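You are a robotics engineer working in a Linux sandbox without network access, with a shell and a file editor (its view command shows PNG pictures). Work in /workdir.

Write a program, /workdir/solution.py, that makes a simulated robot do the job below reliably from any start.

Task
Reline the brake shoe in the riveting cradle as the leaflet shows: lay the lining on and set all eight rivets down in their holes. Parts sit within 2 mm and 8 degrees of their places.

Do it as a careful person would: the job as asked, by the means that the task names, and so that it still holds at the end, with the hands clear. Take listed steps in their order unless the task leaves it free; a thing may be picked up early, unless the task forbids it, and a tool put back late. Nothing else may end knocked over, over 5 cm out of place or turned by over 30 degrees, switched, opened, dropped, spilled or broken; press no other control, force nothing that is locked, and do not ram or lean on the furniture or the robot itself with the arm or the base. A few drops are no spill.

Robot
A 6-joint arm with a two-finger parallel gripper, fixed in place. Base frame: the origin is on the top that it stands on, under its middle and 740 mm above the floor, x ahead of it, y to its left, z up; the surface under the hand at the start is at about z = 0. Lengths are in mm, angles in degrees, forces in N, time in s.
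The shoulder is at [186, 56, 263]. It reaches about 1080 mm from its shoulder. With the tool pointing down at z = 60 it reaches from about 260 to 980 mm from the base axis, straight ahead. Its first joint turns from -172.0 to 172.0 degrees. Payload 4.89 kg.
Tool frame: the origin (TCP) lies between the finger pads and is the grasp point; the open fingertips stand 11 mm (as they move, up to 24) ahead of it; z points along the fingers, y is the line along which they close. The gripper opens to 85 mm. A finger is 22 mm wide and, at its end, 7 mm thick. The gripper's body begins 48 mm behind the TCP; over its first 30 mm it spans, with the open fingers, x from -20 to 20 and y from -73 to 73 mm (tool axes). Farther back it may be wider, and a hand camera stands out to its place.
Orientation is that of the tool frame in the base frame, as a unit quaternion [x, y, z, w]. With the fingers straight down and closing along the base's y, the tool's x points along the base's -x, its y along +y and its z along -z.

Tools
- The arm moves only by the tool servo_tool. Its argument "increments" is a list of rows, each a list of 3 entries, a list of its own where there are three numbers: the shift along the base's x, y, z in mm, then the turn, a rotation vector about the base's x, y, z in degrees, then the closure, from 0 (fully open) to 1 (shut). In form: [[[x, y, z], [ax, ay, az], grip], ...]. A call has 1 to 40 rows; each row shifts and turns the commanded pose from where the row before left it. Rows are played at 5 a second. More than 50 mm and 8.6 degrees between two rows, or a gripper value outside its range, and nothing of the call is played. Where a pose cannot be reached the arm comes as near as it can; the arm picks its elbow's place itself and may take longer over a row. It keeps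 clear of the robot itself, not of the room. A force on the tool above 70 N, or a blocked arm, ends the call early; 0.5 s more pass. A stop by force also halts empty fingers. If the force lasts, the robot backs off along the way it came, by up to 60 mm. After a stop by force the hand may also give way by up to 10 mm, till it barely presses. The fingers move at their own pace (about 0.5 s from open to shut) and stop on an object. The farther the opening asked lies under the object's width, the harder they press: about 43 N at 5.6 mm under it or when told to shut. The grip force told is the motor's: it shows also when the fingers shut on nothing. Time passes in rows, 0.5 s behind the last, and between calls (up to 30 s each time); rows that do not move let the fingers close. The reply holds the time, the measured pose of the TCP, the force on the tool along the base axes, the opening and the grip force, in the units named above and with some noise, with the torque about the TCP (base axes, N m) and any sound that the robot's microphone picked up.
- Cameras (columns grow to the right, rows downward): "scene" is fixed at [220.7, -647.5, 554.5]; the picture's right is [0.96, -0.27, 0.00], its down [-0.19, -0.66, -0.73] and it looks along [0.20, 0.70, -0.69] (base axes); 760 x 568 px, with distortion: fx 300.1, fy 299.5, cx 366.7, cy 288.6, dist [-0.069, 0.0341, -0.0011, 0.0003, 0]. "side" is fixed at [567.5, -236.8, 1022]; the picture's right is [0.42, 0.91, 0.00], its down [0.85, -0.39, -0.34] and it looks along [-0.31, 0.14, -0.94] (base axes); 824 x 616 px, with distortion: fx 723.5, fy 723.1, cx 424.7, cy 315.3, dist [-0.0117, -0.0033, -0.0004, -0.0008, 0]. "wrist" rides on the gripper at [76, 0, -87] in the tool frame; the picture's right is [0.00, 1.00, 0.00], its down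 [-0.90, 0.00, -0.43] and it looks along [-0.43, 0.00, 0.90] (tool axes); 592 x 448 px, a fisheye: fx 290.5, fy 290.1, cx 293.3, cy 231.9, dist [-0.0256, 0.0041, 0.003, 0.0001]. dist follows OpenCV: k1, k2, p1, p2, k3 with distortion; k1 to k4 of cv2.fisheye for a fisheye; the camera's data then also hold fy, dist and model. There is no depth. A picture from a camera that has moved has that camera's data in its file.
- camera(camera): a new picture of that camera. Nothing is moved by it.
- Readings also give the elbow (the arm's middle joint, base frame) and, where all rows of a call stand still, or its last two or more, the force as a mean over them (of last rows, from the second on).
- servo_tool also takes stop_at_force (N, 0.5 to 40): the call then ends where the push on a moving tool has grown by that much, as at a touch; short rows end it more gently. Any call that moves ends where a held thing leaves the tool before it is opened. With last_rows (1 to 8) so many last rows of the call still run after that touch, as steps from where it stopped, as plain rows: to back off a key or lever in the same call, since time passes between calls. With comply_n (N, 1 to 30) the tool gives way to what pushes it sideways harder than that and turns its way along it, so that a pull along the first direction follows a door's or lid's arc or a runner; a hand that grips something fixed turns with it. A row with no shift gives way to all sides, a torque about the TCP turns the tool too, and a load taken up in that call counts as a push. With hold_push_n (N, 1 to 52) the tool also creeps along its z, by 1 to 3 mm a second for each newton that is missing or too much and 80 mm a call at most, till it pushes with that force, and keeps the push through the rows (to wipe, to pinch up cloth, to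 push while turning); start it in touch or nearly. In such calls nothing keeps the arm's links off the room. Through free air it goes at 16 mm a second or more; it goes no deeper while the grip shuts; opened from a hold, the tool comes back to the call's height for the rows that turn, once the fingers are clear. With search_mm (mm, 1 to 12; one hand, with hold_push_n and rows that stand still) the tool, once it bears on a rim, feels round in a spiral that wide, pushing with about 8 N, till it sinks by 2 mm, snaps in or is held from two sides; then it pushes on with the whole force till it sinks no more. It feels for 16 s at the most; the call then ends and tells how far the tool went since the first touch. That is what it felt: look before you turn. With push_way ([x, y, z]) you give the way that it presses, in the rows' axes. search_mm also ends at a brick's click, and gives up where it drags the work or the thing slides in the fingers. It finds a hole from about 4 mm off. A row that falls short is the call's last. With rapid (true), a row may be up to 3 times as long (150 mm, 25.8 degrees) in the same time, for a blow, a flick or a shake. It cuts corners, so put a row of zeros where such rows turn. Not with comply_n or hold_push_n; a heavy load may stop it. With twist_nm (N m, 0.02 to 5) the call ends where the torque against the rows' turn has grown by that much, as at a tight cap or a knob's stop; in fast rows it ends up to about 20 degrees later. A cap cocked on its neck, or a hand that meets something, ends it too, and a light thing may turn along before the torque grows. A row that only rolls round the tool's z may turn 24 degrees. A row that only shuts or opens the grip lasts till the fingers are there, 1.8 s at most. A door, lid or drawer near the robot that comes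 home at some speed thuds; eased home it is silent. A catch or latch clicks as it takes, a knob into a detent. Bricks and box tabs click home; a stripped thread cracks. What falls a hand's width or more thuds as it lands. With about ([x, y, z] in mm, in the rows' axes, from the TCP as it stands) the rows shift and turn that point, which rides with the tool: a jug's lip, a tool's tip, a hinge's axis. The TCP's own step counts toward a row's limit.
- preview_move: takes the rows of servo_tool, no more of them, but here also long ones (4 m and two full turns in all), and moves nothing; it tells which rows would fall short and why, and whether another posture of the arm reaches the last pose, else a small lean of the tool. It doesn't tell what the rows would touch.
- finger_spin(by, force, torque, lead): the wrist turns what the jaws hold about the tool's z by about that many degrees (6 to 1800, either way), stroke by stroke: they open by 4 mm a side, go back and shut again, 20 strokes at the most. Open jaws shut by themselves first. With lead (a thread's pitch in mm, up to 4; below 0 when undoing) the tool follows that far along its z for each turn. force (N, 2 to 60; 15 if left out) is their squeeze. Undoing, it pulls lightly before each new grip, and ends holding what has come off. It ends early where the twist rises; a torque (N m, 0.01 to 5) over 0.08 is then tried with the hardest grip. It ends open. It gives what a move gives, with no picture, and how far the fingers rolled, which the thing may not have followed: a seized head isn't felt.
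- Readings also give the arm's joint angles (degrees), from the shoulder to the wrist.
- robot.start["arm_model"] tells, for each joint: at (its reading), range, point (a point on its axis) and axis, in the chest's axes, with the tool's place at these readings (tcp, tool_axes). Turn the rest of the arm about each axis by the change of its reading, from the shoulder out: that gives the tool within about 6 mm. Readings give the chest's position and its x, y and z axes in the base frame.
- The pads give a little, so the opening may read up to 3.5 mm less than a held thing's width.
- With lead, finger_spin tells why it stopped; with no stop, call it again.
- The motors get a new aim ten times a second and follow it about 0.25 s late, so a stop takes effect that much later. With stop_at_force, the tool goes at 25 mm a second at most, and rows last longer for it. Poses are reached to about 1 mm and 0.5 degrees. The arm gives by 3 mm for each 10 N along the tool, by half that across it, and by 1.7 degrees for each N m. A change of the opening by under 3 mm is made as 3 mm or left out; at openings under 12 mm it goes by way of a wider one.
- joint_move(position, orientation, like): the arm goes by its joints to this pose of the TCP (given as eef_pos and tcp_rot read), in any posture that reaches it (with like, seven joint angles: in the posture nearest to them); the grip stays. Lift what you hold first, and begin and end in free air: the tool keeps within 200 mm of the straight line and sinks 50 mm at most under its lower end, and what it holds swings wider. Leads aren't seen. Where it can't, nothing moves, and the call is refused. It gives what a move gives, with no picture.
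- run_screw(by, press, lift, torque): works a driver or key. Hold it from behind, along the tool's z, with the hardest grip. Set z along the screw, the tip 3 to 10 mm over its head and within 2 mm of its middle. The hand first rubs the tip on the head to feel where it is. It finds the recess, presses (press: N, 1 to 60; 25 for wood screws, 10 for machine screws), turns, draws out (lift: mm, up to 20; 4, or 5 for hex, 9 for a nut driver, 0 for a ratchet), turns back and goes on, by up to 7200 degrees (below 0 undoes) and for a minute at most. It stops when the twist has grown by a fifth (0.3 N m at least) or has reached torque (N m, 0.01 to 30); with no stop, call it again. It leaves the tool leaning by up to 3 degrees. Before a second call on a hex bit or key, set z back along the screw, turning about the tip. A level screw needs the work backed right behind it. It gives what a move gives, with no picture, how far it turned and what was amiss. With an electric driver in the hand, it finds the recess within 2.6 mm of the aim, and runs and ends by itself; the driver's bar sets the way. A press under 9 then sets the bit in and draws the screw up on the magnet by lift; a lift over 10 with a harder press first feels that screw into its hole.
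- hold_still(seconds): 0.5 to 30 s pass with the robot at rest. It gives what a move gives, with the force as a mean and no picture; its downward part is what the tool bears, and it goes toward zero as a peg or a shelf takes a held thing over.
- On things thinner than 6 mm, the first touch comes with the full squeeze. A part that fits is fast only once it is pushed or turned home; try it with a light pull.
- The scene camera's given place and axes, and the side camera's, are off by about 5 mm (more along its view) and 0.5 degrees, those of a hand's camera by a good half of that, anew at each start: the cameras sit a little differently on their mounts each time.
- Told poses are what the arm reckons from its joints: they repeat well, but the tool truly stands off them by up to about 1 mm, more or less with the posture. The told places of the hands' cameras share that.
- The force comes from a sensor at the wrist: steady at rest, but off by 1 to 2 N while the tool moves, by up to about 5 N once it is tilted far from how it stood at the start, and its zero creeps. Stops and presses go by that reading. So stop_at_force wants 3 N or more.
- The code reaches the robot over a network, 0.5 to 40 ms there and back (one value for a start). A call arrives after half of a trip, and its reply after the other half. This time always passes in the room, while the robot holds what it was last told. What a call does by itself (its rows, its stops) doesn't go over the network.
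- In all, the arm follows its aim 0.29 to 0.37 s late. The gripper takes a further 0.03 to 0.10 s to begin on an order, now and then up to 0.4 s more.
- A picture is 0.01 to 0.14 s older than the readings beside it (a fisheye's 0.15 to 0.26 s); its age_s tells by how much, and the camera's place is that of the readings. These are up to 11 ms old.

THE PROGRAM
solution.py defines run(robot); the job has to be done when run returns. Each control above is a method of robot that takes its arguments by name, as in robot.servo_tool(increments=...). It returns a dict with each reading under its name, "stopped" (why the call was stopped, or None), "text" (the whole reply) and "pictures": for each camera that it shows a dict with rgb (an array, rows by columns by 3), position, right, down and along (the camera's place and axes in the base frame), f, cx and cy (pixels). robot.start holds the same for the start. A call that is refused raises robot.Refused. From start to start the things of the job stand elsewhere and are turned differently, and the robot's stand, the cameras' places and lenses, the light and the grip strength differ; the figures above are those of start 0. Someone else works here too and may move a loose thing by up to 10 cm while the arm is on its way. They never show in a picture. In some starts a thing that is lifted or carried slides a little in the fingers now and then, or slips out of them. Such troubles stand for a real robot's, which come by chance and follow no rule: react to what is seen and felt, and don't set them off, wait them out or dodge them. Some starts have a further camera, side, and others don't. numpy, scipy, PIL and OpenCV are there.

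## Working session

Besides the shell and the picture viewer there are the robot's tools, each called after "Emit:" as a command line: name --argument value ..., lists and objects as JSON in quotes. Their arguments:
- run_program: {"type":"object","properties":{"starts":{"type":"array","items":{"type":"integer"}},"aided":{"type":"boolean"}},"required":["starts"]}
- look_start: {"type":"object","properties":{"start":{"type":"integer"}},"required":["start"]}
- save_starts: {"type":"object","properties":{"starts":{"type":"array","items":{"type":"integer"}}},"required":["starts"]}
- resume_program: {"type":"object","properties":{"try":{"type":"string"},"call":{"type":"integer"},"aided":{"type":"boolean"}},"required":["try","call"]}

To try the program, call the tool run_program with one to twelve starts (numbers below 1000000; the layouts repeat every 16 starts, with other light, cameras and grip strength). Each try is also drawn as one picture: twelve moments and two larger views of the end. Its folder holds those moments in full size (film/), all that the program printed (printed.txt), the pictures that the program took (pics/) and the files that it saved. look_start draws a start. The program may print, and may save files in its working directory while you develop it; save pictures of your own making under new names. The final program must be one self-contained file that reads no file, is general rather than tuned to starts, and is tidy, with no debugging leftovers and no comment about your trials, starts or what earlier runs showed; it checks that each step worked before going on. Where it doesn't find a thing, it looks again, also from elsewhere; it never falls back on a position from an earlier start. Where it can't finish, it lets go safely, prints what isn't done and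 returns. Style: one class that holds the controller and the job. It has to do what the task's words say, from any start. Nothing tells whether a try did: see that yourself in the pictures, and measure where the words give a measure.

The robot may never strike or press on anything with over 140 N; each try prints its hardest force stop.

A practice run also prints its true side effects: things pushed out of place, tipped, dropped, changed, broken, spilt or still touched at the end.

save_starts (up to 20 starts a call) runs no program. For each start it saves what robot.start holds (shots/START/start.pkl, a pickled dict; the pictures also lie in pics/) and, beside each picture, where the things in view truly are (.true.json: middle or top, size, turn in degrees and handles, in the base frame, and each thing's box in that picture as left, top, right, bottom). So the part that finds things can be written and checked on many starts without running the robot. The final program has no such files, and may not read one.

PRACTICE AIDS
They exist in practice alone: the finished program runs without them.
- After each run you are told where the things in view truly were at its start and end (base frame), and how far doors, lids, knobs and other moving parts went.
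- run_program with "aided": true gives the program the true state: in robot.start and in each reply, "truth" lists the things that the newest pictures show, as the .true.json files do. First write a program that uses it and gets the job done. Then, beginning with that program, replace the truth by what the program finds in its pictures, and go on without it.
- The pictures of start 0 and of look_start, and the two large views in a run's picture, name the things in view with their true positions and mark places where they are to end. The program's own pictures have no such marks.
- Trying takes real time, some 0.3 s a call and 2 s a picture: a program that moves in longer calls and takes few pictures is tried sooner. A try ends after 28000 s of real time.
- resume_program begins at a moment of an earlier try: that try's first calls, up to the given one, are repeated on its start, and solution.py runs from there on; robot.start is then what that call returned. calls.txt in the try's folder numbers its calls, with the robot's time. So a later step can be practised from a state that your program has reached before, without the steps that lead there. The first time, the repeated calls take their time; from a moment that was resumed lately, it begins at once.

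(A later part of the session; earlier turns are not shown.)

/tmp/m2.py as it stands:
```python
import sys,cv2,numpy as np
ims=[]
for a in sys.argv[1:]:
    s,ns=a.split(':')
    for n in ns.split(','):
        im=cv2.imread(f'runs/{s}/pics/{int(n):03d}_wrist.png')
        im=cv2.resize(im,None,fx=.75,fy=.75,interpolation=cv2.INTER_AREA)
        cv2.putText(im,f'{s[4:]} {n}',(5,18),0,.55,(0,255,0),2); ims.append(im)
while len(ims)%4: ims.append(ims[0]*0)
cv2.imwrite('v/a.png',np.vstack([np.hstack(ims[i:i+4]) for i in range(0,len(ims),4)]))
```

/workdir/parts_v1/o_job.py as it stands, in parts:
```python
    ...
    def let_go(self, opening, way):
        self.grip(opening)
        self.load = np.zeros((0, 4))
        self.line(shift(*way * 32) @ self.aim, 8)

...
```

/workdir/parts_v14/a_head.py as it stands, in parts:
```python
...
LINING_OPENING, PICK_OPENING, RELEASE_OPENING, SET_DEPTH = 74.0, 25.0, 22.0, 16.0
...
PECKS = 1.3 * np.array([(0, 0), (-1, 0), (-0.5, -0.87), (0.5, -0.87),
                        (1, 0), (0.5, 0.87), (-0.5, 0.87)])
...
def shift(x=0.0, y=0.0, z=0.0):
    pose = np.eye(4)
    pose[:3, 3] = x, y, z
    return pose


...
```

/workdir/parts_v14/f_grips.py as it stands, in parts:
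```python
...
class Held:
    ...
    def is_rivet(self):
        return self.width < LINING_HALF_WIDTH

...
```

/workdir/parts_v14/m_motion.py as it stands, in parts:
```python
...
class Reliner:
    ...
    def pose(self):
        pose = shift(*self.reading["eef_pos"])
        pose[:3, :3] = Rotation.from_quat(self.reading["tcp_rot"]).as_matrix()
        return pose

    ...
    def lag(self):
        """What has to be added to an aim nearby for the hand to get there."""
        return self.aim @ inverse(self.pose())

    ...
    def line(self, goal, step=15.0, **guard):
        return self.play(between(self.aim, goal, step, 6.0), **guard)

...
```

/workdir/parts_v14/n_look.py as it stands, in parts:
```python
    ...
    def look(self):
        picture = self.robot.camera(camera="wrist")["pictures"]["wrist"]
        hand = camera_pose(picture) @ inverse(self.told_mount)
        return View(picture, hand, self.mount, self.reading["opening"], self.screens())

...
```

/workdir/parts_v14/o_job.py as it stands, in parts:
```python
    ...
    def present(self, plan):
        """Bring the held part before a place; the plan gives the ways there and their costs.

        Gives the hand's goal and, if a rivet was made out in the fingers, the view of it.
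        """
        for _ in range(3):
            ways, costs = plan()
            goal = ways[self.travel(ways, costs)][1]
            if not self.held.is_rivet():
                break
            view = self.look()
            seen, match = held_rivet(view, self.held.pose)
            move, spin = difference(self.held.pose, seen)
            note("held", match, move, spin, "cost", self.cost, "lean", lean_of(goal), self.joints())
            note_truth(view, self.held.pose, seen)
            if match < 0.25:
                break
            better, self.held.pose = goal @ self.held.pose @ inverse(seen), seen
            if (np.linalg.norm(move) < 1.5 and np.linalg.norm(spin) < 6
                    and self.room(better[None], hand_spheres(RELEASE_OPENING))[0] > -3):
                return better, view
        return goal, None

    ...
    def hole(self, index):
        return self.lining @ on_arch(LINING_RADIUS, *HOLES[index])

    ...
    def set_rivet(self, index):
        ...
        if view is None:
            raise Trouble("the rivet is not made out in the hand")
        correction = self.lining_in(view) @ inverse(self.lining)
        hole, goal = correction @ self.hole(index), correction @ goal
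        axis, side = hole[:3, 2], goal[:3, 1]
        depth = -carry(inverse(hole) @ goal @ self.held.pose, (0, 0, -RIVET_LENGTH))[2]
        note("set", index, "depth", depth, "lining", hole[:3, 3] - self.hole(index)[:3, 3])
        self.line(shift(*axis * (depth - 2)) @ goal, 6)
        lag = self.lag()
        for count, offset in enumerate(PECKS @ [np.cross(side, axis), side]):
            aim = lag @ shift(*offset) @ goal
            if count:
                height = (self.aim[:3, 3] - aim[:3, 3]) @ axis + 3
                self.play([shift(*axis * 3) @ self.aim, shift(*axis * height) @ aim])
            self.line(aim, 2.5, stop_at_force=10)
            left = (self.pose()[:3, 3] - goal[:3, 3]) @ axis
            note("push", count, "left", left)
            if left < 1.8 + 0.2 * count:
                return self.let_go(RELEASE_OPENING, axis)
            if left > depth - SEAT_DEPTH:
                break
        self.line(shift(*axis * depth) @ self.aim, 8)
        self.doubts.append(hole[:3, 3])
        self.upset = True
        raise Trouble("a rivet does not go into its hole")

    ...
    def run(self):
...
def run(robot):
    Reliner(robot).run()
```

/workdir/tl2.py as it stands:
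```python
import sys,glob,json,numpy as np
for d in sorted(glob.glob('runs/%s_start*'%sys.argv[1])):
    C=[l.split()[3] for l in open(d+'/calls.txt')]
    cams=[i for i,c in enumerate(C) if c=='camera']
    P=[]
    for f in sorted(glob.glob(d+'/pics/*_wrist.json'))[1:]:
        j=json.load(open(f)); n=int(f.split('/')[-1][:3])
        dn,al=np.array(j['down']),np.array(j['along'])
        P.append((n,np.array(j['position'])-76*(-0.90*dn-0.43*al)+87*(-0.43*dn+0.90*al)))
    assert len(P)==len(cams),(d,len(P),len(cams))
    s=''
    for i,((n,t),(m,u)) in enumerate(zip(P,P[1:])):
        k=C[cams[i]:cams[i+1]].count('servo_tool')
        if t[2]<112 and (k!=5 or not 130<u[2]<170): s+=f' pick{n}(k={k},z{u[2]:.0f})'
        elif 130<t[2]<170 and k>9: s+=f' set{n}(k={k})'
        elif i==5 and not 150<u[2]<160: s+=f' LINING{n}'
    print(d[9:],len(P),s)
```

View /workdir/v/a.png

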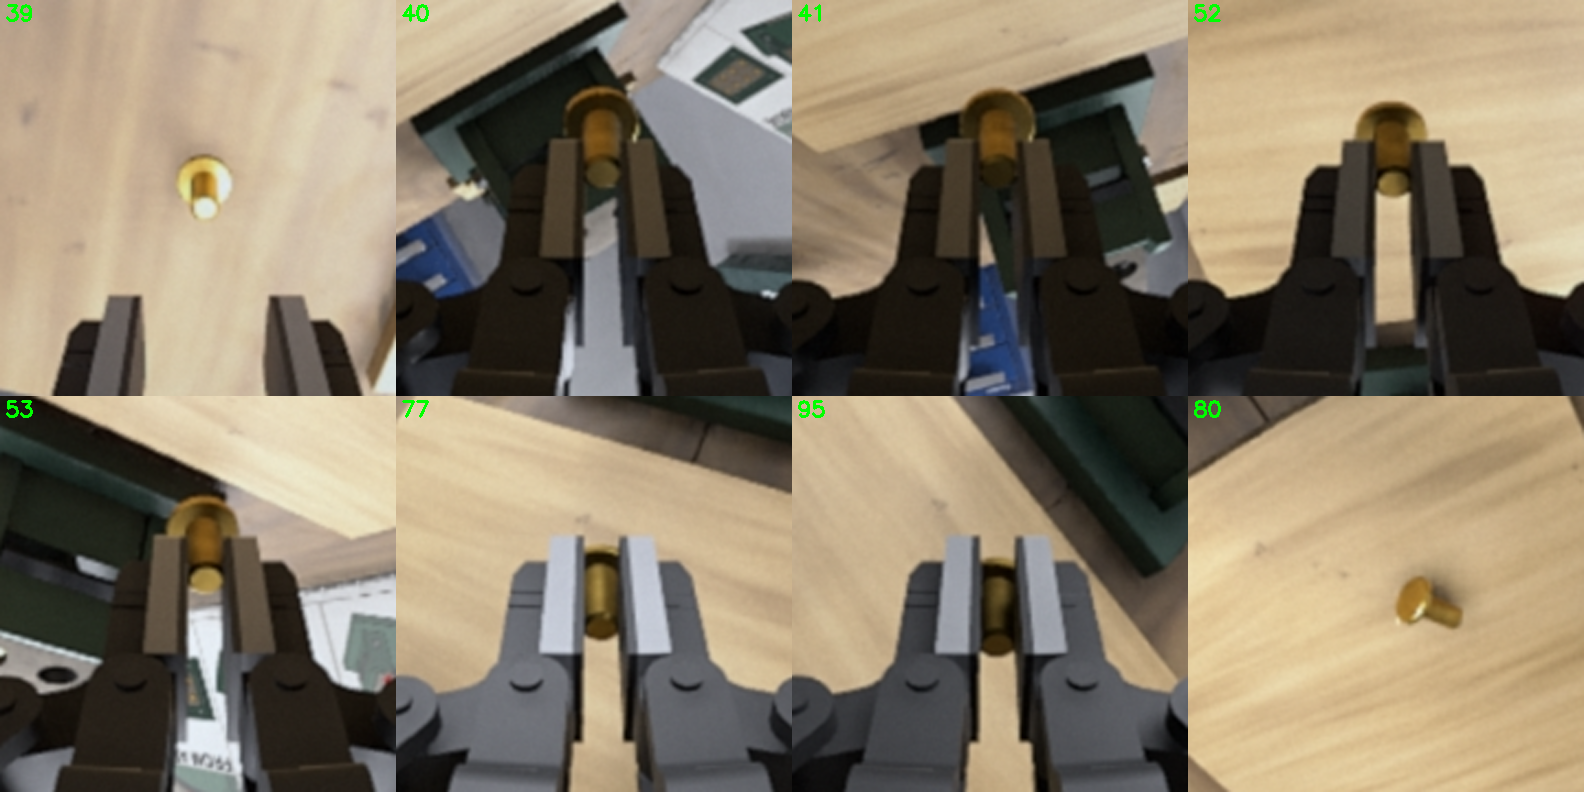

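```bash
cd /workdir; python3 - <<'E'
p='parts/o_job.py'; s=open(p).read()
def rep(a,b):
    global s
    assert s.count(a)==1,a
    s=s.replace(a,b)
rep('''        Gives the hand's goal and, if a rivet was made out in the fingers, the view of it.
        """
''','''        Gives the hand's goal and, if a rivet was made out in the fingers, the view of it.
        A rivet that is held head foremost shows too little of its tilt to be worth a look.
        """
''')
rep('''            if not self.held.is_rivet():
                break
            view = self.look()
            seen, match''','''            if not self.held.is_rivet() or self.held.pose[2, 2] > 0.65:
                break
            view = self.look()
            seen, match''')
rep('''        lag = self.lag()
        for count, offset in enumerate(PECKS''','''        lag = self.lag()
        self.doubts.append(hole[:3, 3])
        for count, offset in enumerate(PECKS''')
rep('''                return self.let_go(RELEASE_OPENING, axis)
''','''                self.let_go(RELEASE_OPENING, axis)
                self.doubts.pop()
                return
''')
rep('''        self.line(shift(*axis * depth) @ self.aim, 8)
        self.doubts.append(hole[:3, 3])
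''','''        self.line(shift(*axis * depth) @ self.aim, 8)
''')
open(p,'w').write(s)
E
diff -r parts parts_v14; grep -n "class Held" -A28 parts/*.py | cut -d- -f3-; python3 tl2.py 052; python3 tl2.py 051; cut -c1-170 runs/061_start146/notes.txt | grep -v "match\|load" | sed -n 12,100p; uptime; nproc
```

```text
diff -r parts/o_job.py parts_v14/o_job.py
29d28
<         A rivet that is held head foremost shows too little of its tilt to be worth a look.
34c33
<             if not self.held.is_rivet() or self.held.pose[2, 2] > 0.65:
---
>             if not self.held.is_rivet():
332d330
<         self.doubts.append(hole[:3, 3])
342,344c340
<                 self.let_go(RELEASE_OPENING, axis)
<                 self.doubts.pop()
<                 return
---
>                 return self.let_go(RELEASE_OPENING, axis)
347a344
>         self.doubts.append(hole[:3, 3])
parts/f_grips.py:6:class Held:
    """A part in the hand: its pose in the tool frame, its width, and the tries left with it."""
    pose: np.ndarray
    width: float
    tries: int = 2

    def is_rivet(self):
        return self.width < LINING_HALF_WIDTH

    def spheres(self):
        if self.is_rivet():
            return np.c_[carry(self.pose, [(0, 0, -17), (0, 0, -2)]), (6, 8)]
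        return np.array([[*carry(self.pose @ on_arch(LINING_RADIUS, angle, side), (0, 0, -6)), 10]
                         for angle in range(-30, 31, 6) for side in (-20, 20)])


def rivet_hold(tilt):
    """A rivet in the tool frame, held by its head and tilted so much about the closing line.

    The head sits near the pads' leading edge or corner, so that most of the shank sticks out.
    """
    slope = max(abs(np.tan(np.radians(tilt))), 1e-3)
    from_tip, from_edge = min(3.3 + slope / 2, 4.3), min(3.3 + 0.5 / slope, PAD_HALF_WIDTH)
    across = -np.sign(tilt) * (PAD_HALF_WIDTH - from_edge)
    return (shift(across, 0, fingertip(2 * HEAD_RADIUS) - from_tip) @ turn(y=180.0 - tilt)
            @ shift(z=HEAD_THICK / 2))


def rivet_holds(tilt):
start128 52  pick82(k=6,z131) pick172(k=5,z80)
start129 140  pick83(k=1,z132) pick97(k=1,z131) pick124(k=4,z118) pick128(k=1,z95) pick128(k=3,z131) pick129(k=1,z79) pick130(k=3,z132) pick131(k=1,z136) set135(k=87) pick136(k=1,z132) pick138(k=1,z137) pick146(k=1,z160) pick172(k=1,z132) pick184(k=1,z132) pick191(k=1,z158) pick207(k=3,z131) pick220(k=1,z137) pick248(k=1,z137) pick282(k=1,z137) set306(k=17)
start130 42  set177(k=16)
start131 47  pick154(k=1,z120) pick160(k=7,z136)
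start132 57  pick155(k=6,z131) set202(k=19)
start133 60  pick231(k=6,z131)
start134 66  LINING26 pick145(k=6,z200) pick272(k=5,z82) pick279(k=5,z125) pick296(k=6,z125)
start135 64  LINING25 set184(k=17) pick302(k=6,z121)
start136 48  pick161(k=6,z138) set207(k=14)
start137 46  set196(k=14)
start138 50  set177(k=19)
start139 44  set162(k=16)
start116 49 
start117 65  pick81(k=1,z133) set107(k=19) set147(k=12) pick184(k=7,z133) pick220(k=1,z132) set278(k=12) set303(k=10)
start118 44 
start119 45  set159(k=12)
start120 46  set234(k=12)
start121 55  set91(k=19)
start122 42  set108(k=14)
start123 49  pick102(k=4,z138)
start124 46  pick168(k=6,z125) pick187(k=7,z137)
start125 42 
start126 62  LINING25 pick147(k=5,z124)
start127 60  LINING26 pick201(k=1,z126) pick250(k=1,z126)
34s c21 #5 lining 0.92 [301.6 198.3 51.7]
46s c29 #6 lining 0.94 [308.4 -76.5 144.9]
46s c29 #6 in hand [-0.3 0.1 -0.5] [0.1 0.7 -0.1]
50s c31 #6 stopped: stopped in row 9: the force on the tool changed by as much as was aske | open 55.90 at (309.30 -73.40 123.70)
50s c31 #6 push 0 left 4.06
68s c32 #6 push 1 left -2.34
77s c40 #8 lining 0.81 [310.7 -75.1 108.9]
77s c40 #8 lining 0.92 [310.3 -75.8 109.5]
77s c40 #8 lining off [0.3 1.6 -0.3 0.2 0.1 -0.5] [1.0 1.1 0.3 0.2 -0.6 -0.4]
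84s c43 #9 flip
110s c63 #15 leaflet 1.00
110s c63 #15 leaflet fit 0.89 ([0.2 -0.4 0.0] [0.0 0.0 0.6])
110s c63 #15 board 0.98 [325.1 -350.8]
110s c63 #15 board 1.00 [321.1 197.2]
110s c63 #15 rivets ((0.86 (392 -187 21) 1.00) (0.83 (237 -395 33) 1.00) (0.84 (417 -25 21) 1.00) (0.80 (258 -468 21) 1.00) (0.78 (168 -348 21) 1.00) (0.71 (211 -173 21) 
110s c63 #15 flip
120s c64 #15 TROUBLE the arm fell short of its aim
120s c64 #15 flip
137s c68 #15 pick [391.6 -187.2 21.0] cost 4.95 lean 0.00 hold 0.00 [-50.0 28.5 111.2 -40.3 -90.0 -60.0] False 25.00
147s c76 #17 held 0.65 [-0.1 -0.0 0.0] [-0.6 4.2 0.0] cost 2.33 lean 9.28 [-35.0 2.3 133.3 -38.8 -97.5 -75.2]
147s c76 #17 set 0 depth 16.00 lining [0.3 0.4 -0.4]
150s c78 #17 push 0 left 0.78
154s c81 #18 seat 0 seated (0.60 1.00 1.00 0.00)
157s c83 #18 pick [417.2 -25.1 21.0] cost 2.36 lean 0.00 hold 0.00 [-26.0 26.2 115.2 -38.5 -90.0 -76.0] False 25.00
167s c91 #20 held 0.65 [0.5 0.0 0.4] [-1.0 3.8 0.0] cost 2.22 lean 9.28 [-30.4 7.2 128.1 -39.9 -97.9 -65.6]
167s c91 #20 set 1 depth 16.00 lining [0.3 -0.2 -0.5]
171s c93 #20 push 0 left 0.47
174s c96 #21 seat 1 seated (0.59 1.00 1.00 0.00)
179s c98 #21 pick [210.7 -172.9 21.0] cost 3.27 lean 0.00 hold 0.00 [-84.7 12.5 137.8 -29.7 -90.0 -64.7] False 25.00
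189s c106 #23 held 0.69 [0.1 0.0 0.1] [0.4 2.0 0.0] cost 2.13 lean 8.72 [-61.3 11.2 127.6 -48.8 -85.6 -41.5]
189s c106 #23 set 2 depth 16.00 lining [-0.5 -0.9 -0.5]
192s c108 #23 push 0 left 1.08
195s c111 #24 seat 2 seated (0.56 1.00 1.00 0.00)
199s c113 #24 pick [327.0 -326.7 33.0] cost 2.20 lean 0.00 hold 0.00 [-69.3 31.4 103.3 -45.3 -90.0 -29.3] False 25.00
209s c121 #26 held 0.63 [-0.1 0.3 -0.0] [4.5 0.7 -0.0] cost 2.07 lean 8.72 [-55.3 14.4 122.9 -49.7 -84.9 -15.5]
209s c121 #26 set 3 depth 16.00 lining [-0.6 -1.3 -0.2]
212s c123 #26 push 0 left 0.06
216s c126 #27 seat 3 seated (0.54 1.00 1.00 0.00)
219s c128 #27 pick [330.3 -372.3 33.0] cost 7.37 lean 0.00 hold 0.00 [-71.0 35.4 96.0 -48.5 -90.0 9.0] False 25.00
231s c136 #29 held 0.60 [-0.5 0.2 -0.3] [4.1 0.6 -0.0] cost 6.68 lean 27.38 [1.5 15.7 129.6 -35.4 -117.4 66.9]
231s c136 #29 set 4 depth 16.00 lining [-1.7 -0.8 0.6]
235s c138 #29 push 0 left 1.26
238s c141 #30 seat 4 seated (0.55 1.00 1.00 0.00)
246s c143 #30 pick [168.1 -347.9 21.0] cost 7.70 lean 0.00 hold 0.00 [-94.3 26.8 114.1 -39.0 -90.0 85.7] False 25.00
258s c151 #32 held 0.58 [0.2 -0.1 0.1] [0.4 0.8 -0.0] cost 7.07 lean 27.38 [1.3 18.7 124.9 -37.0 -117.4 106.7]
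258s c151 #32 set 5 depth 16.00 lining [-2.0 -0.2 0.4]
261s c153 #32 push 0 left 0.98
265s c156 #33 seat 5 seated (0.55 1.00 1.00 0.00)
265s c156 #33 flip
281s c160 #33 pick [237.4 -394.9 33.0] cost 11.08 lean 0.00 hold 0.00 [-83.8 13.1 133.6 146.6 90.0 166.2] False 25.00
292s c168 #35 held 0.63 [-0.6 0.1 -0.4] [-0.9 0.7 -0.0] cost 6.46 lean 26.82 [-72.2 -0.8 138.9 112.4 81.8 101.0]
292s c168 #35 set 6 depth 16.00 lining [-0.2 -0.1 -1.1]
295s c170 #35 stopped: stopped in row 6: the force on the tool changed by as much as was aske | open 16.10 at (295.70 -170.60 117.60)
295s c170 #35 push 0 left 7.94
298s c172 #35 stopped: stopped in row 6: the force on the tool changed by as much as was aske | open 16.10 at (295.40 -169.00 115.60)
298s c172 #35 push 1 left 5.43
300s c174 #35 stopped: stopped in row 3: the force on the tool changed by as much as was aske | open 16.10 at (294.90 -168.70 116.40)
300s c174 #35 push 2 left 6.01
303s c176 #35 stopped: stopped in row 4: the force on the tool changed by as much as was aske | open 16.10 at (293.50 -170.30 118.10)
303s c176 #35 push 3 left 8.26
306s c178 #35 stopped: stopped in row 4: the force on the tool changed by as much as was aske | open 16.10 at (292.00 -171.70 119.10)
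306s c178 #35 push 4 left 9.79
308s c180 #35 stopped: stopped in row 5: the force on the tool changed by as much as was aske | open 16.10 at (293.70 -171.50 117.90)
308s c180 #35 push 5 left 8.62
311s c182 #35 stopped: stopped in row 5: the force on the tool changed by as much as was aske | open 16.10 at (294.50 -171.50 118.00)
311s c182 #35 push 6 left 8.71
312s c183 #35 TROUBLE a rivet does not go into its hole
312s c183 #35 back off [5.7 35.7 32.3] [5.7 35.7 32.3]
325s c193 #38 leaflet 1.00
325s c193 #38 leaflet fit 0.90 ([4.1 -0.5 0.0] [0.0 0.0 0.6])
325s c193 #38 board 0.99 [325.1 -346.8]
325s c193 #38 board 1.00 [321.1 197.2]
325s c193 #38 stock 0.82 2.74 0.04
330s c196 #39 held 0.61 [-0.6 -0.0 -0.4] [0.3 2.4 -0.0] cost 10.31 lean 26.80 [-73.1 -1.3 139.4 112.7 81.1 -124.7]
330s c196 #39 set 6 depth 15.50 lining [-2.0 0.0 -0.8]
333s c198 #39 push 0 left 0.74
336s c201 #40 seat 6 seated (0.60 1.00 1.00 0.00)
344s c210 #43 rivets ()
360s c219 #46 rivets ((0.86 (259 -469 21) 1.00))
363s c221 #46 pick [258.9 -469.0 21.0] cost 8.47 lean 0.00 hold 0.00 [-82.3 22.5 121.8 144.2 90.0 117.7] False 25.00
373s c229 #48 held 0.64 [0.5 0.1 0.3] [0.3 0.8 0.0] cost 6.08 lean 26.82 [-67.5 2.2 136.0 113.3 79.8 160.4]
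373s c229 #48 set 7 depth 16.00 lining [-1.0 -0.6 -0.7]
377s c231 #48 push 0 left 0.42
380s c234 #49 seat 7 seated (0.53 1.00 1.00 0.00)
387s c240 #51 seat 0 seated (0.72 1.00 1.00 0.00)
387s c240 #51 seat 1 seated (0.66 1.00 1.00 0.00)
387s c240 #51 seat 2 seated (0.70 1.00 1.00 0.00)
387s c240 #51 seat 3 seated (0.64 1.00 1.00 0.00)
387s c240 #51 seat 4 seated (0.81 1.00 1.00 0.00)
 21:20:09 up 19:33,  0 users,  load average: 0.01, 0.11, 0.20
2
```

```bash
cd /workdir; python3 final.py solution.py; cp solution.py final_v7.py; rm -rf parts_v15; cp -r parts parts_v15; python3 -m py_compile solution.py; diff final_v6.py final_v7.py
```

```text
1961 lines
1535a1536
>         A rivet that is held head foremost shows too little of its tilt to be worth a look.
1540c1541
<             if not self.held.is_rivet():
---
>             if not self.held.is_rivet() or self.held.pose[2, 2] > 0.65:
1824a1826
>         self.doubts.append(hole[:3, 3])
1833c1835,1837
<                 return self.let_go(RELEASE_OPENING, axis)
---
>                 self.let_go(RELEASE_OPENING, axis)
>                 self.doubts.pop()
>                 return
1837d1840
<         self.doubts.append(hole[:3, 3])
```

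Emit:
run_program --starts '[152,153,154,155,156,157,158,159,160,161,162,163]'

```text
start 152: the program ran to its end; ended at 517 s after 323 calls; force stops 0; side effects: none; picture: runs/062_start152/film.png
truly, at the start (base frame, mm): new brake lining middle [300.0, 189.0, 32.0], turned -95.0 degrees; brass rivet middle [202.0, -404.0, 6.0], turned -90.0 degrees; brass rivet middle [341.0, -240.0, 22.0], turned 78.0 degrees; brass rivet middle [239.0, -457.0, 10.0], turned -71.0 degrees; brass rivet middle [320.0, -312.0, 22.0], turned -90.0 degrees; brass rivet middle [192.0, -454.0, 10.0], turned -143.0 degrees; brass rivet middle [320.0, -358.0, 22.0], turned -90.0 degrees; brass rivet middle [299.0, -466.0, 10.0], turned 95.0 degrees; brass rivet middle [391.0, -229.0, 10.0], turned 128.0 degrees; rivet board middle [315.0, -335.0, 10.0], turned -90.0 degrees; relining leaflet middle [563.0, -41.0, 133.0], turned -93.0 degrees; riveting cradle middle [310.0, -75.0, 49.0], turned -90.0 degrees
truly, at the end (base frame, mm): new brake lining middle [310.0, -75.0, 89.0], turned -90.0 degrees; brass rivet middle [325.0, -149.0, 76.0], turned -158.0 degrees; brass rivet middle [325.0, -49.0, 92.0], turned 79.0 degrees; brass rivet middle [326.0, -1.0, 76.0], turned 110.0 degrees; brass rivet middle [326.0, -101.0, 92.0], turned -91.0 degrees; brass rivet middle [294.0, -149.0, 76.0], turned -147.0 degrees; brass rivet middle [294.0, -1.0, 76.0], turned -31.0 degrees; brass rivet middle [295.0, -49.0, 92.0], turned 124.0 degrees; brass rivet middle [294.0, -101.0, 92.0], turned 124.0 degrees; riveting cradle middle [310.0, -75.0, 49.0], turned -90.0 degrees; relining leaflet middle [563.0, -41.0, 133.0], turned -93.0 degrees; rivet board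 middle [315.0, -335.0, 10.0], turned -90.0 degrees; lining board middle [320.0, 187.0, 6.0], turned -95.0 degrees

start 153: the program ran to its end; ended at 470 s after 287 calls; force stops 0; side effects: none; picture: runs/062_start153/film.png
truly, at the start (base frame, mm): new brake lining middle [291.0, 202.0, 32.0], turned -90.0 degrees; brass rivet middle [205.0, -390.0, 6.0], turned 109.0 degrees; brass rivet middle [379.0, -256.0, 22.0], turned 47.0 degrees; brass rivet middle [296.0, -412.0, 22.0], turned 161.0 degrees; brass rivet middle [314.0, -319.0, 22.0], turned -81.0 degrees; brass rivet middle [215.0, -199.0, 10.0], turned 29.0 degrees; brass rivet middle [321.0, -364.0, 22.0], turned -81.0 degrees; brass rivet middle [211.0, -89.0, 10.0], turned -59.0 degrees; brass rivet middle [402.0, -333.0, 22.0], turned -132.0 degrees; relining leaflet middle [556.0, -38.0, 133.0], turned -93.0 degrees; riveting cradle middle [310.0, -75.0, 49.0], turned -90.0 degrees; lining board middle [311.0, 202.0, 6.0], turned -90.0 degrees
truly, at the end (base frame, mm): new brake lining middle [309.0, -75.0, 89.0], turned -90.0 degrees; brass rivet middle [325.0, -1.0, 76.0], turned 53.0 degrees; brass rivet middle [325.0, -101.0, 92.0], turned 32.0 degrees; brass rivet middle [294.0, -1.0, 76.0], turned 78.0 degrees; brass rivet middle [294.0, -149.0, 76.0], turned -53.0 degrees; brass rivet middle [294.0, -101.0, 92.0], turned 35.0 degrees; brass rivet middle [294.0, -49.0, 92.0], turned -79.0 degrees; brass rivet middle [325.0, -49.0, 92.0], turned -13.0 degrees; brass rivet middle [325.0, -149.0, 76.0], turned -127.0 degrees; riveting cradle middle [310.0, -75.0, 49.0], turned -90.0 degrees; relining leaflet middle [556.0, -38.0, 133.0], turned -93.0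 degrees; rivet board middle [312.0, -343.0, 10.0], turned -81.0 degrees; lining board middle [311.0, 202.0, 6.0], turned -90.0 degrees

start 154: the program ran to its end; ended at 464 s after 274 calls; force stops 0; side effects: none; picture: runs/062_start154/film.png
truly, at the start (base frame, mm): new brake lining middle [299.0, 195.0, 32.0], turned -99.0 degrees; brass rivet middle [304.0, -232.0, 10.0], turned -24.0 degrees; brass rivet middle [412.0, -146.0, 10.0], turned -179.0 degrees; brass rivet middle [202.0, -478.0, 10.0], turned 174.0 degrees; brass rivet middle [340.0, -317.0, 22.0], turned -87.0 degrees; brass rivet middle [180.0, -394.0, 10.0], turned -39.0 degrees; brass rivet middle [342.0, -363.0, 22.0], turned -87.0 degrees; brass rivet middle [232.0, -179.0, 10.0], turned -124.0 degrees; brass rivet middle [373.0, -444.0, 10.0], turned -180.0 degrees; relining leaflet middle [572.0, -101.0, 133.0], turned -90.0 degrees; rivet board middle [336.0, -340.0, 10.0], turned -87.0 degrees; riveting cradle middle [310.0, -75.0, 49.0], turned -90.0 degrees
truly, at the end (base frame, mm): new brake lining middle [309.0, -75.0, 89.0], turned -90.0 degrees; brass rivet middle [325.0, -100.0, 92.0], turned -33.0 degrees; brass rivet middle [294.0, -100.0, 92.0], turned 146.0 degrees; brass rivet middle [294.0, -49.0, 92.0], turned -146.0 degrees; brass rivet middle [325.0, -149.0, 77.0], turned 147.0 degrees; brass rivet middle [294.0, -1.0, 76.0], turned -31.0 degrees; brass rivet middle [294.0, -149.0, 77.0], turned -40.0 degrees; brass rivet middle [325.0, -49.0, 92.0], turned -98.0 degrees; brass rivet middle [325.0, -1.0, 76.0], turned -142.0 degrees; riveting cradle middle [310.0, -75.0, 49.0], turned -90.0 degrees; relining leaflet middle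 [572.0, -101.0, 133.0], turned -90.0 degrees; rivet board middle [336.0, -340.0, 10.0], turned -87.0 degrees; lining board middle [319.0, 192.0, 6.0], turned -99.0 degrees

start 155: the program ran to its end; ended at 361 s after 235 calls; force stops 0; side effects: none; picture: runs/062_start155/film.png
truly, at the start (base frame, mm): new brake lining middle [53.0, 356.0, 32.0], turned -45.0 degrees; brass rivet middle [195.0, 109.0, 10.0], turned 122.0 degrees; brass rivet middle [576.0, -66.0, 10.0], turned 143.0 degrees; brass rivet middle [532.0, -102.0, 22.0], turned -16.0 degrees; brass rivet middle [474.0, 14.0, 22.0], turned -41.0 degrees; brass rivet middle [433.0, -72.0, 22.0], turned -133.0 degrees; brass rivet middle [508.0, -16.0, 22.0], turned -41.0 degrees; brass rivet middle [460.0, -124.0, 10.0], turned -52.0 degrees; brass rivet middle [505.0, 111.0, 22.0], turned -52.0 degrees; rivet board middle [488.0, -4.0, 10.0], turned -41.0 degrees
truly, at the end (base frame, mm): new brake lining middle [272.0, 166.0, 89.0], turned -45.0 degrees; brass rivet middle [265.0, 195.0, 92.0], turned -168.0 degrees; brass rivet middle [335.0, 125.0, 76.0], turned 122.0 degrees; brass rivet middle [243.0, 173.0, 92.0], turned -11.0 degrees; brass rivet middle [301.0, 159.0, 92.0], turned -34.0 degrees; brass rivet middle [208.0, 207.0, 76.0], turned -33.0 degrees; brass rivet middle [231.0, 229.0, 76.0], turned 61.0 degrees; brass rivet middle [313.0, 102.0, 76.0], turned -10.0 degrees; brass rivet middle [279.0, 137.0, 92.0], turned -73.0 degrees; riveting cradle middle [272.0, 166.0, 49.0], turned -45.0 degrees; relining leaflet middle [435.0, 384.0, 133.0], turned -45.0 degrees; rivet board middle [488.0, -4.0, 10.0], turned -41.0 degrees; lining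 board middle [67.0, 370.0, 6.0], turned -45.0 degrees

start 156: the program ran to its end; ended at 385 s after 239 calls; force stops 0; side effects: none; picture: runs/062_start156/film.png
truly, at the start (base frame, mm): new brake lining middle [295.0, 185.0, 32.0], turned -90.0 degrees; brass rivet middle [179.0, -344.0, 10.0], turned 88.0 degrees; brass rivet middle [391.0, -350.0, 22.0], turned 92.0 degrees; brass rivet middle [198.0, -278.0, 10.0], turned -95.0 degrees; brass rivet middle [353.0, -326.0, 22.0], turned -89.0 degrees; brass rivet middle [197.0, -477.0, 10.0], turned -113.0 degrees; brass rivet middle [354.0, -372.0, 22.0], turned -89.0 degrees; brass rivet middle [265.0, -277.0, 22.0], turned -92.0 degrees; brass rivet middle [429.0, -300.0, 22.0], turned -13.0 degrees; relining leaflet middle [582.0, -84.0, 133.0], turned -90.0 degrees; riveting cradle middle [310.0, -75.0, 49.0], turned -90.0 degrees; rivet board middle [348.0, -350.0, 10.0], turned -89.0 degrees
truly, at the end (base frame, mm): new brake lining middle [310.0, -75.0, 89.0], turned -90.0 degrees; brass rivet middle [326.0, -1.0, 76.0], turned 149.0 degrees; brass rivet middle [295.0, -1.0, 76.0], turned 149.0 degrees; brass rivet middle [326.0, -100.0, 92.0], turned -102.0 degrees; brass rivet middle [326.0, -149.0, 76.0], turned -102.0 degrees; brass rivet middle [294.0, -49.0, 92.0], turned -34.0 degrees; brass rivet middle [294.0, -149.0, 77.0], turned -102.0 degrees; brass rivet middle [326.0, -49.0, 92.0], turned -101.0 degrees; brass rivet middle [294.0, -100.0, 92.0], turned -39.0 degrees; riveting cradle middle [310.0, -75.0, 49.0], turned -90.0 degrees; relining leaflet middle [582.0, -84.0, 133.0], turned -90.0 degrees; rivet board middle [348.0, -349.0, 10.0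], turned -89.0 degrees; lining board middle [315.0, 185.0, 6.0], turned -90.0 degrees

start 157: the program ran to its end; ended at 509 s after 307 calls; force stops 0; side effects: none; picture: runs/062_start157/film.png
truly, at the start (base frame, mm): new brake lining middle [289.0, 286.0, 32.0], turned -88.0 degrees; brass rivet middle [233.0, -239.0, 22.0], turned -115.0 degrees; brass rivet middle [399.0, -71.0, 10.0], turned 22.0 degrees; brass rivet middle [189.0, -294.0, 10.0], turned -157.0 degrees; brass rivet middle [320.0, -212.0, 22.0], turned -90.0 degrees; brass rivet middle [225.0, -106.0, 10.0], turned 37.0 degrees; brass rivet middle [320.0, -258.0, 22.0], turned -90.0 degrees; brass rivet middle [213.0, -33.0, 10.0], turned -143.0 degrees; brass rivet middle [357.0, -378.0, 10.0], turned 98.0 degrees; rivet board middle [315.0, -235.0, 10.0], turned -90.0 degrees
truly, at the end (base frame, mm): new brake lining middle [309.0, 25.0, 89.0], turned -90.0 degrees; brass rivet middle [294.0, 99.0, 77.0], turned 31.0 degrees; brass rivet middle [294.0, -1.0, 92.0], turned -13.0 degrees; brass rivet middle [325.0, 99.0, 77.0], turned -102.0 degrees; brass rivet middle [326.0, -1.0, 92.0], turned -56.0 degrees; brass rivet middle [326.0, 50.0, 92.0], turned 170.0 degrees; brass rivet middle [294.0, 50.0, 92.0], turned -94.0 degrees; brass rivet middle [325.0, -49.0, 76.0], turned -29.0 degrees; brass rivet middle [294.0, -49.0, 76.0], turned 150.0 degrees; riveting cradle middle [310.0, 25.0, 49.0], turned -90.0 degrees; rivet board middle [315.0, -235.0, 10.0], turned -90.0 degrees; relining leaflet middle [575.0, 20.0, 133.0], turned -91.0 degrees; lining board middle [309.0, 287.0, 6.0], turned -88.0 degrees; new pad board middle [220.0, -230.0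, -163.0], turned -90.0 degrees

start 158: the program ran to its end; ended at 291 s after 191 calls; force stops 0; side effects: none; picture: runs/062_start158/film.png
truly, at the start (base frame, mm): new brake lining middle [305.0, 297.0, 32.0], turned -93.0 degrees; brass rivet middle [227.0, -44.0, 10.0], turned -122.0 degrees; brass rivet middle [399.0, -30.0, 10.0], turned -152.0 degrees; brass rivet middle [266.0, -126.0, 10.0], turned 65.0 degrees; brass rivet middle [331.0, -224.0, 22.0], turned -99.0 degrees; brass rivet middle [213.0, -327.0, 22.0], turned -169.0 degrees; brass rivet middle [324.0, -270.0, 22.0], turned -99.0 degrees; brass rivet middle [254.0, -217.0, 22.0], turned 172.0 degrees; brass rivet middle [360.0, -274.0, 22.0], turned -25.0 degrees; rivet board middle [322.0, -246.0, 10.0], turned -99.0 degrees
truly, at the end (base frame, mm): new brake lining middle [310.0, 25.0, 89.0], turned -90.0 degrees; brass rivet middle [326.0, 51.0, 92.0], turned 177.0 degrees; brass rivet middle [294.0, -1.0, 92.0], turned 175.0 degrees; brass rivet middle [326.0, -1.0, 92.0], turned 60.0 degrees; brass rivet middle [294.0, 99.0, 76.0], turned 10.0 degrees; brass rivet middle [294.0, 51.0, 92.0], turned -169.0 degrees; brass rivet middle [294.0, -49.0, 76.0], turned -103.0 degrees; brass rivet middle [326.0, 99.0, 76.0], turned -116.0 degrees; brass rivet middle [326.0, -49.0, 76.0], turned -24.0 degrees; riveting cradle middle [310.0, 25.0, 49.0], turned -90.0 degrees; relining leaflet middle [569.0, 38.0, 133.0], turned -93.0 degrees; rivet board middle [322.0, -246.0, 10.0], turned -99.0 degrees; lining board middle [325.0, 296.0, 6.0], turned -93.0 degrees; new pad board middle [220.0, -230.0, -163.0], turned -90.0 degrees

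start 159: the program ran to its end; ended at 343 s after 208 calls; force stops 0; side effects: none; picture: runs/062_start159/film.png
truly, at the start (base frame, mm): new brake lining middle [291.0, 215.0, 32.0], turned -94.0 degrees; brass rivet middle [219.0, -109.0, 10.0], turned 0.0 degrees; brass rivet middle [416.0, -166.0, 10.0], turned -67.0 degrees; brass rivet middle [221.0, -339.0, 22.0], turned 175.0 degrees; brass rivet middle [320.0, -312.0, 22.0], turned -90.0 degrees; brass rivet middle [220.0, -425.0, 22.0], turned 171.0 degrees; brass rivet middle [320.0, -358.0, 22.0], turned -90.0 degrees; brass rivet middle [217.0, -462.0, 10.0], turned 46.0 degrees; brass rivet middle [356.0, -224.0, 10.0], turned 10.0 degrees; rivet board middle [315.0, -335.0, 10.0], turned -90.0 degrees; relining leaflet middle [548.0, -82.0, 133.0], turned -89.0 degrees; riveting cradle middle [310.0, -75.0, 49.0], turned -90.0 degrees
truly, at the end (base frame, mm): new brake lining middle [310.0, -75.0, 89.0], turned -90.0 degrees; brass rivet middle [326.0, -149.0, 77.0], turned 125.0 degrees; brass rivet middle [294.0, -100.0, 92.0], turned -76.0 degrees; brass rivet middle [326.0, -1.0, 76.0], turned -119.0 degrees; brass rivet middle [326.0, -100.0, 92.0], turned -91.0 degrees; brass rivet middle [295.0, -149.0, 77.0], turned -176.0 degrees; brass rivet middle [295.0, -1.0, 76.0], turned -31.0 degrees; brass rivet middle [295.0, -49.0, 92.0], turned 124.0 degrees; brass rivet middle [326.0, -49.0, 92.0], turned 12.0 degrees; riveting cradle middle [310.0, -75.0, 49.0], turned -90.0 degrees; relining leaflet middle [548.0, -82.0, 133.0], turned -89.0 degrees; rivet board middle [315.0, -335.0, 10.0], turned -90.0 degrees; lining board middle [311.0, 213.0,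 6.0], turned -94.0 degrees

start 160: the program ran to its end; ended at 313 s after 193 calls; force stops 0; side effects: none; picture: runs/062_start160/film.png
truly, at the start (base frame, mm): new brake lining middle [286.0, 213.0, 32.0], turned -98.0 degrees; brass rivet middle [225.0, -30.0, 10.0], turned -107.0 degrees; brass rivet middle [396.0, -188.0, 10.0], turned 53.0 degrees; brass rivet middle [281.0, -229.0, 22.0], turned -98.0 degrees; brass rivet middle [348.0, -305.0, 22.0], turned -90.0 degrees; brass rivet middle [167.0, -301.0, 10.0], turned -59.0 degrees; brass rivet middle [348.0, -351.0, 22.0], turned -90.0 degrees; brass rivet middle [251.0, -377.0, 22.0], turned -80.0 degrees; brass rivet middle [427.0, -420.0, 22.0], turned 135.0 degrees; relining leaflet middle [571.0, -56.0, 133.0], turned -92.0 degrees; riveting cradle middle [310.0, -75.0, 49.0], turned -90.0 degrees
truly, at the end (base frame, mm): new brake lining middle [310.0, -75.0, 89.0], turned -90.0 degrees; brass rivet middle [325.0, -49.0, 92.0], turned -48.0 degrees; brass rivet middle [294.0, -101.0, 92.0], turned 34.0 degrees; brass rivet middle [325.0, -101.0, 92.0], turned -104.0 degrees; brass rivet middle [294.0, -1.0, 76.0], turned -53.0 degrees; brass rivet middle [326.0, -1.0, 76.0], turned 9.0 degrees; brass rivet middle [294.0, -149.0, 77.0], turned -49.0 degrees; brass rivet middle [294.0, -49.0, 92.0], turned -33.0 degrees; brass rivet middle [326.0, -149.0, 76.0], turned 77.0 degrees; riveting cradle middle [310.0, -75.0, 49.0], turned -90.0 degrees; rivet board middle [343.0, -329.0, 10.0], turned -90.0 degrees; relining leaflet middle [571.0, -56.0, 133.0], turned -92.0 degrees; lining board middle [306.0, 210.0, 6.0], turned -98.0 degrees

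start 161: the program ran to its end; ended at 326 s after 201 calls; force stops 0; side effects: none; picture: runs/062_start161/film.png
truly, at the start (base frame, mm): new brake lining middle [305.0, 244.0, 32.0], turned -83.0 degrees; brass rivet middle [226.0, -244.0, 22.0], turned -47.0 degrees; brass rivet middle [419.0, 35.0, 10.0], turned -69.0 degrees; brass rivet middle [260.0, -400.0, 22.0], turned -161.0 degrees; brass rivet middle [330.0, -275.0, 22.0], turned -81.0 degrees; brass rivet middle [209.0, -93.0, 10.0], turned 3.0 degrees; brass rivet middle [337.0, -320.0, 22.0], turned -81.0 degrees; brass rivet middle [185.0, -226.0, 10.0], turned 51.0 degrees; brass rivet middle [375.0, -288.0, 22.0], turned -79.0 degrees; relining leaflet middle [569.0, -15.0, 133.0], turned -93.0 degrees; riveting cradle middle [310.0, -25.0, 49.0], turned -90.0 degrees; lining board middle [325.0, 246.0, 6.0], turned -83.0 degrees
truly, at the end (base frame, mm): new brake lining middle [310.0, -25.0, 89.0], turned -90.0 degrees; brass rivet middle [326.0, -51.0, 92.0], turned -14.0 degrees; brass rivet middle [326.0, 0.0, 92.0], turned -79.0 degrees; brass rivet middle [294.0, 0.0, 92.0], turned -67.0 degrees; brass rivet middle [294.0, 49.0, 77.0], turned -14.0 degrees; brass rivet middle [294.0, -51.0, 92.0], turned 109.0 degrees; brass rivet middle [326.0, -99.0, 76.0], turned -66.0 degrees; brass rivet middle [326.0, 49.0, 77.0], turned -170.0 degrees; brass rivet middle [294.0, -99.0, 76.0], turned -78.0 degrees; riveting cradle middle [310.0, -25.0, 49.0], turned -90.0 degrees; relining leaflet middle [569.0, -15.0, 133.0], turned -93.0 degrees; rivet board middle [329.0, -298.0, 10.0], turned -81.0 degrees; lining board middle [325.0, 246.0, 6.0], turned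 -83.0 degrees

start 162: the program ran to its end; ended at 355 s after 228 calls; force stops 0; side effects: none; picture: runs/062_start162/film.png
truly, at the start (base frame, mm): new brake lining middle [301.0, 198.0, 32.0], turned -88.0 degrees; brass rivet middle [212.0, -173.0, 10.0], turned -42.0 degrees; brass rivet middle [419.0, -26.0, 10.0], turned -26.0 degrees; brass rivet middle [169.0, -348.0, 10.0], turned -131.0 degrees; brass rivet middle [328.0, -327.0, 22.0], turned -86.0 degrees; brass rivet middle [259.0, -469.0, 10.0], turned -105.0 degrees; brass rivet middle [332.0, -373.0, 22.0], turned -86.0 degrees; brass rivet middle [238.0, -395.0, 22.0], turned 20.0 degrees; brass rivet middle [393.0, -188.0, 10.0], turned -117.0 degrees; rivet board middle [325.0, -350.0, 10.0], turned -86.0 degrees
truly, at the end (base frame, mm): new brake lining middle [310.0, -75.0, 89.0], turned -90.0 degrees; brass rivet middle [295.0, -101.0, 92.0], turned -33.0 degrees; brass rivet middle [326.0, -49.0, 92.0], turned -44.0 degrees; brass rivet middle [294.0, -1.0, 76.0], turned 31.0 degrees; brass rivet middle [326.0, -149.0, 76.0], turned -77.0 degrees; brass rivet middle [295.0, -49.0, 92.0], turned -98.0 degrees; brass rivet middle [326.0, -101.0, 92.0], turned -79.0 degrees; brass rivet middle [326.0, -1.0, 76.0], turned 102.0 degrees; brass rivet middle [294.0, -149.0, 76.0], turned -172.0 degrees; riveting cradle middle [310.0, -75.0, 49.0], turned -90.0 degrees; relining leaflet middle [560.0, -48.0, 133.0], turned -90.0 degrees; rivet board middle [325.0, -350.0, 10.0], turned -86.0 degrees; lining board middle [321.0, 199.0, 6.0], turned -88.0 degrees

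start 163: the program ran to its end; ended at 384 s after 216 calls; force stops 0; side effects: none; picture: runs/062_start163/film.png
truly, at the start (base frame, mm): new brake lining middle [293.0, 307.0, 32.0], turned -98.0 degrees; brass rivet middle [256.0, -127.0, 6.0], turned 170.0 degrees; brass rivet middle [392.0, 155.0, 10.0], turned -168.0 degrees; brass rivet middle [224.0, -53.0, 10.0], turned 32.0 degrees; brass rivet middle [332.0, -217.0, 22.0], turned -90.0 degrees; brass rivet middle [168.0, -317.0, 10.0], turned 104.0 degrees; brass rivet middle [332.0, -263.0, 22.0], turned -90.0 degrees; brass rivet middle [252.0, -345.0, 10.0], turned -135.0 degrees; brass rivet middle [409.0, -174.0, 22.0], turned 101.0 degrees; relining leaflet middle [552.0, 62.0, 133.0], turned -89.0 degrees; riveting cradle middle [310.0, 25.0, 49.0], turned -90.0 degrees
truly, at the end (base frame, mm): new brake lining middle [309.0, 25.0, 89.0], turned -90.0 degrees; brass rivet middle [294.0, -49.0, 76.0], turned 12.0 degrees; brass rivet middle [325.0, 51.0, 92.0], turned 168.0 degrees; brass rivet middle [325.0, -49.0, 76.0], turned 77.0 degrees; brass rivet middle [294.0, -1.0, 92.0], turned -79.0 degrees; brass rivet middle [325.0, 99.0, 76.0], turned 172.0 degrees; brass rivet middle [294.0, 99.0, 76.0], turned -31.0 degrees; brass rivet middle [294.0, 51.0, 92.0], turned -53.0 degrees; brass rivet middle [325.0, -1.0, 92.0], turned 101.0 degrees; riveting cradle middle [310.0, 25.0, 49.0], turned -90.0 degrees; relining leaflet middle [552.0, 62.0, 133.0], turned -89.0 degrees; rivet board middle [327.0, -240.0, 10.0], turned -90.0 degrees; lining board middle [312.0, 304.0, 6.0], turned -98.0 degrees
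```

```bash
cd /workdir; python3 tl2.py 062; cat runs/062_start*/printed.txt; python3 - <<'E'
import glob,cv2,numpy as np
ims=[]
for d in sorted(glob.glob('runs/062_start*')):
    f=sorted(glob.glob(d+'/pics/*_wrist.png'))[-1]
    im=cv2.imread(f)[20:330,96:496].copy(); cv2.putText(im,d[-3:],(5,20),0,.7,(0,255,0),2); ims.append(im)
cv2.imwrite('v/end.png',np.vstack([np.hstack(ims[i:i+4]) for i in range(0,12,4)]))
E
```

```text
start152 66  set179(k=16) set212(k=16) set266(k=17) pick314(k=5,z82) pick321(k=1,z83) pick324(k=5,z124)
start153 64  pick81(k=6,z129) pick170(k=6,z128) pick192(k=7,z129) pick222(k=5,z81) pick229(k=1,z79) pick233(k=5,z129)
start154 62  pick236(k=6,z200) pick258(k=5,z81) pick265(k=1,z80) pick269(k=5,z125)
start155 51  pick214(k=6,z121) pick232(k=6,z120)
start156 49  set107(k=19)
start157 71  pick82(k=1,z125) pick114(k=1,z124) pick214(k=6,z127) pick292(k=1,z119) pick303(k=5,z79) pick310(k=5,z125)
start158 42 
start159 46  pick100(k=1,z123)
start160 42 
start161 42  set199(k=10)
start162 50  pick118(k=1,z126) pick150(k=1,z126) set223(k=14)
start163 49  pick118(k=1,z127) pick166(k=1,z128) pick175(k=1,z108)
```

View /workdir/v/end.png

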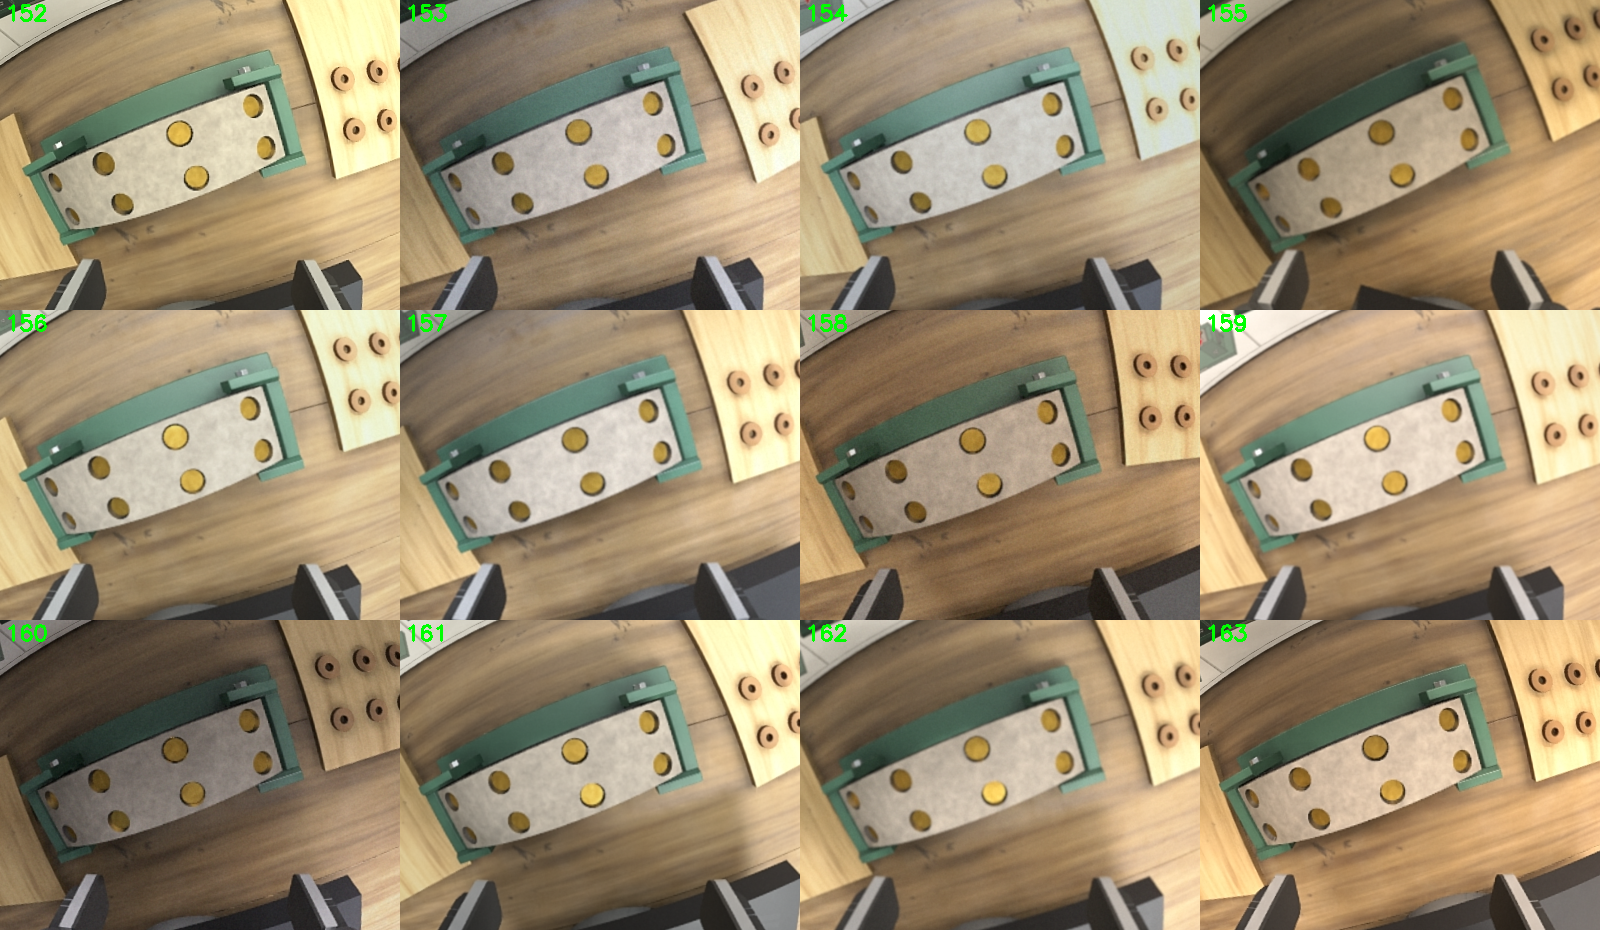

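```bash
cd /workdir; python3 - <<'E'
import glob,subprocess
def nxt(s,n,k=1):
    L=sorted(int(f.split('/')[-1][:3]) for f in glob.glob(f'runs/062_start{s}/pics/*_wrist.png')); return L[L.index(n)+k]
A=[(153,81),(153,170),(153,192),(154,236),(155,214),(155,232),(157,214),(152,314)]
subprocess.run(['python3','/tmp/m2.py']+[f'062_start{s}:{n},{nxt(s,n)}' for s,n in A]); subprocess.run('cp v/a.png v/b.png',shell=True)
B=[(157,82),(157,114),(157,292),(159,100),(162,118),(162,150),(163,118),(163,166)]
subprocess.run(['python3','/tmp/m2.py']+[f'062_start{s}:{n},{nxt(s,n)}' for s,n in B])
E
```

```text
(no output)
```

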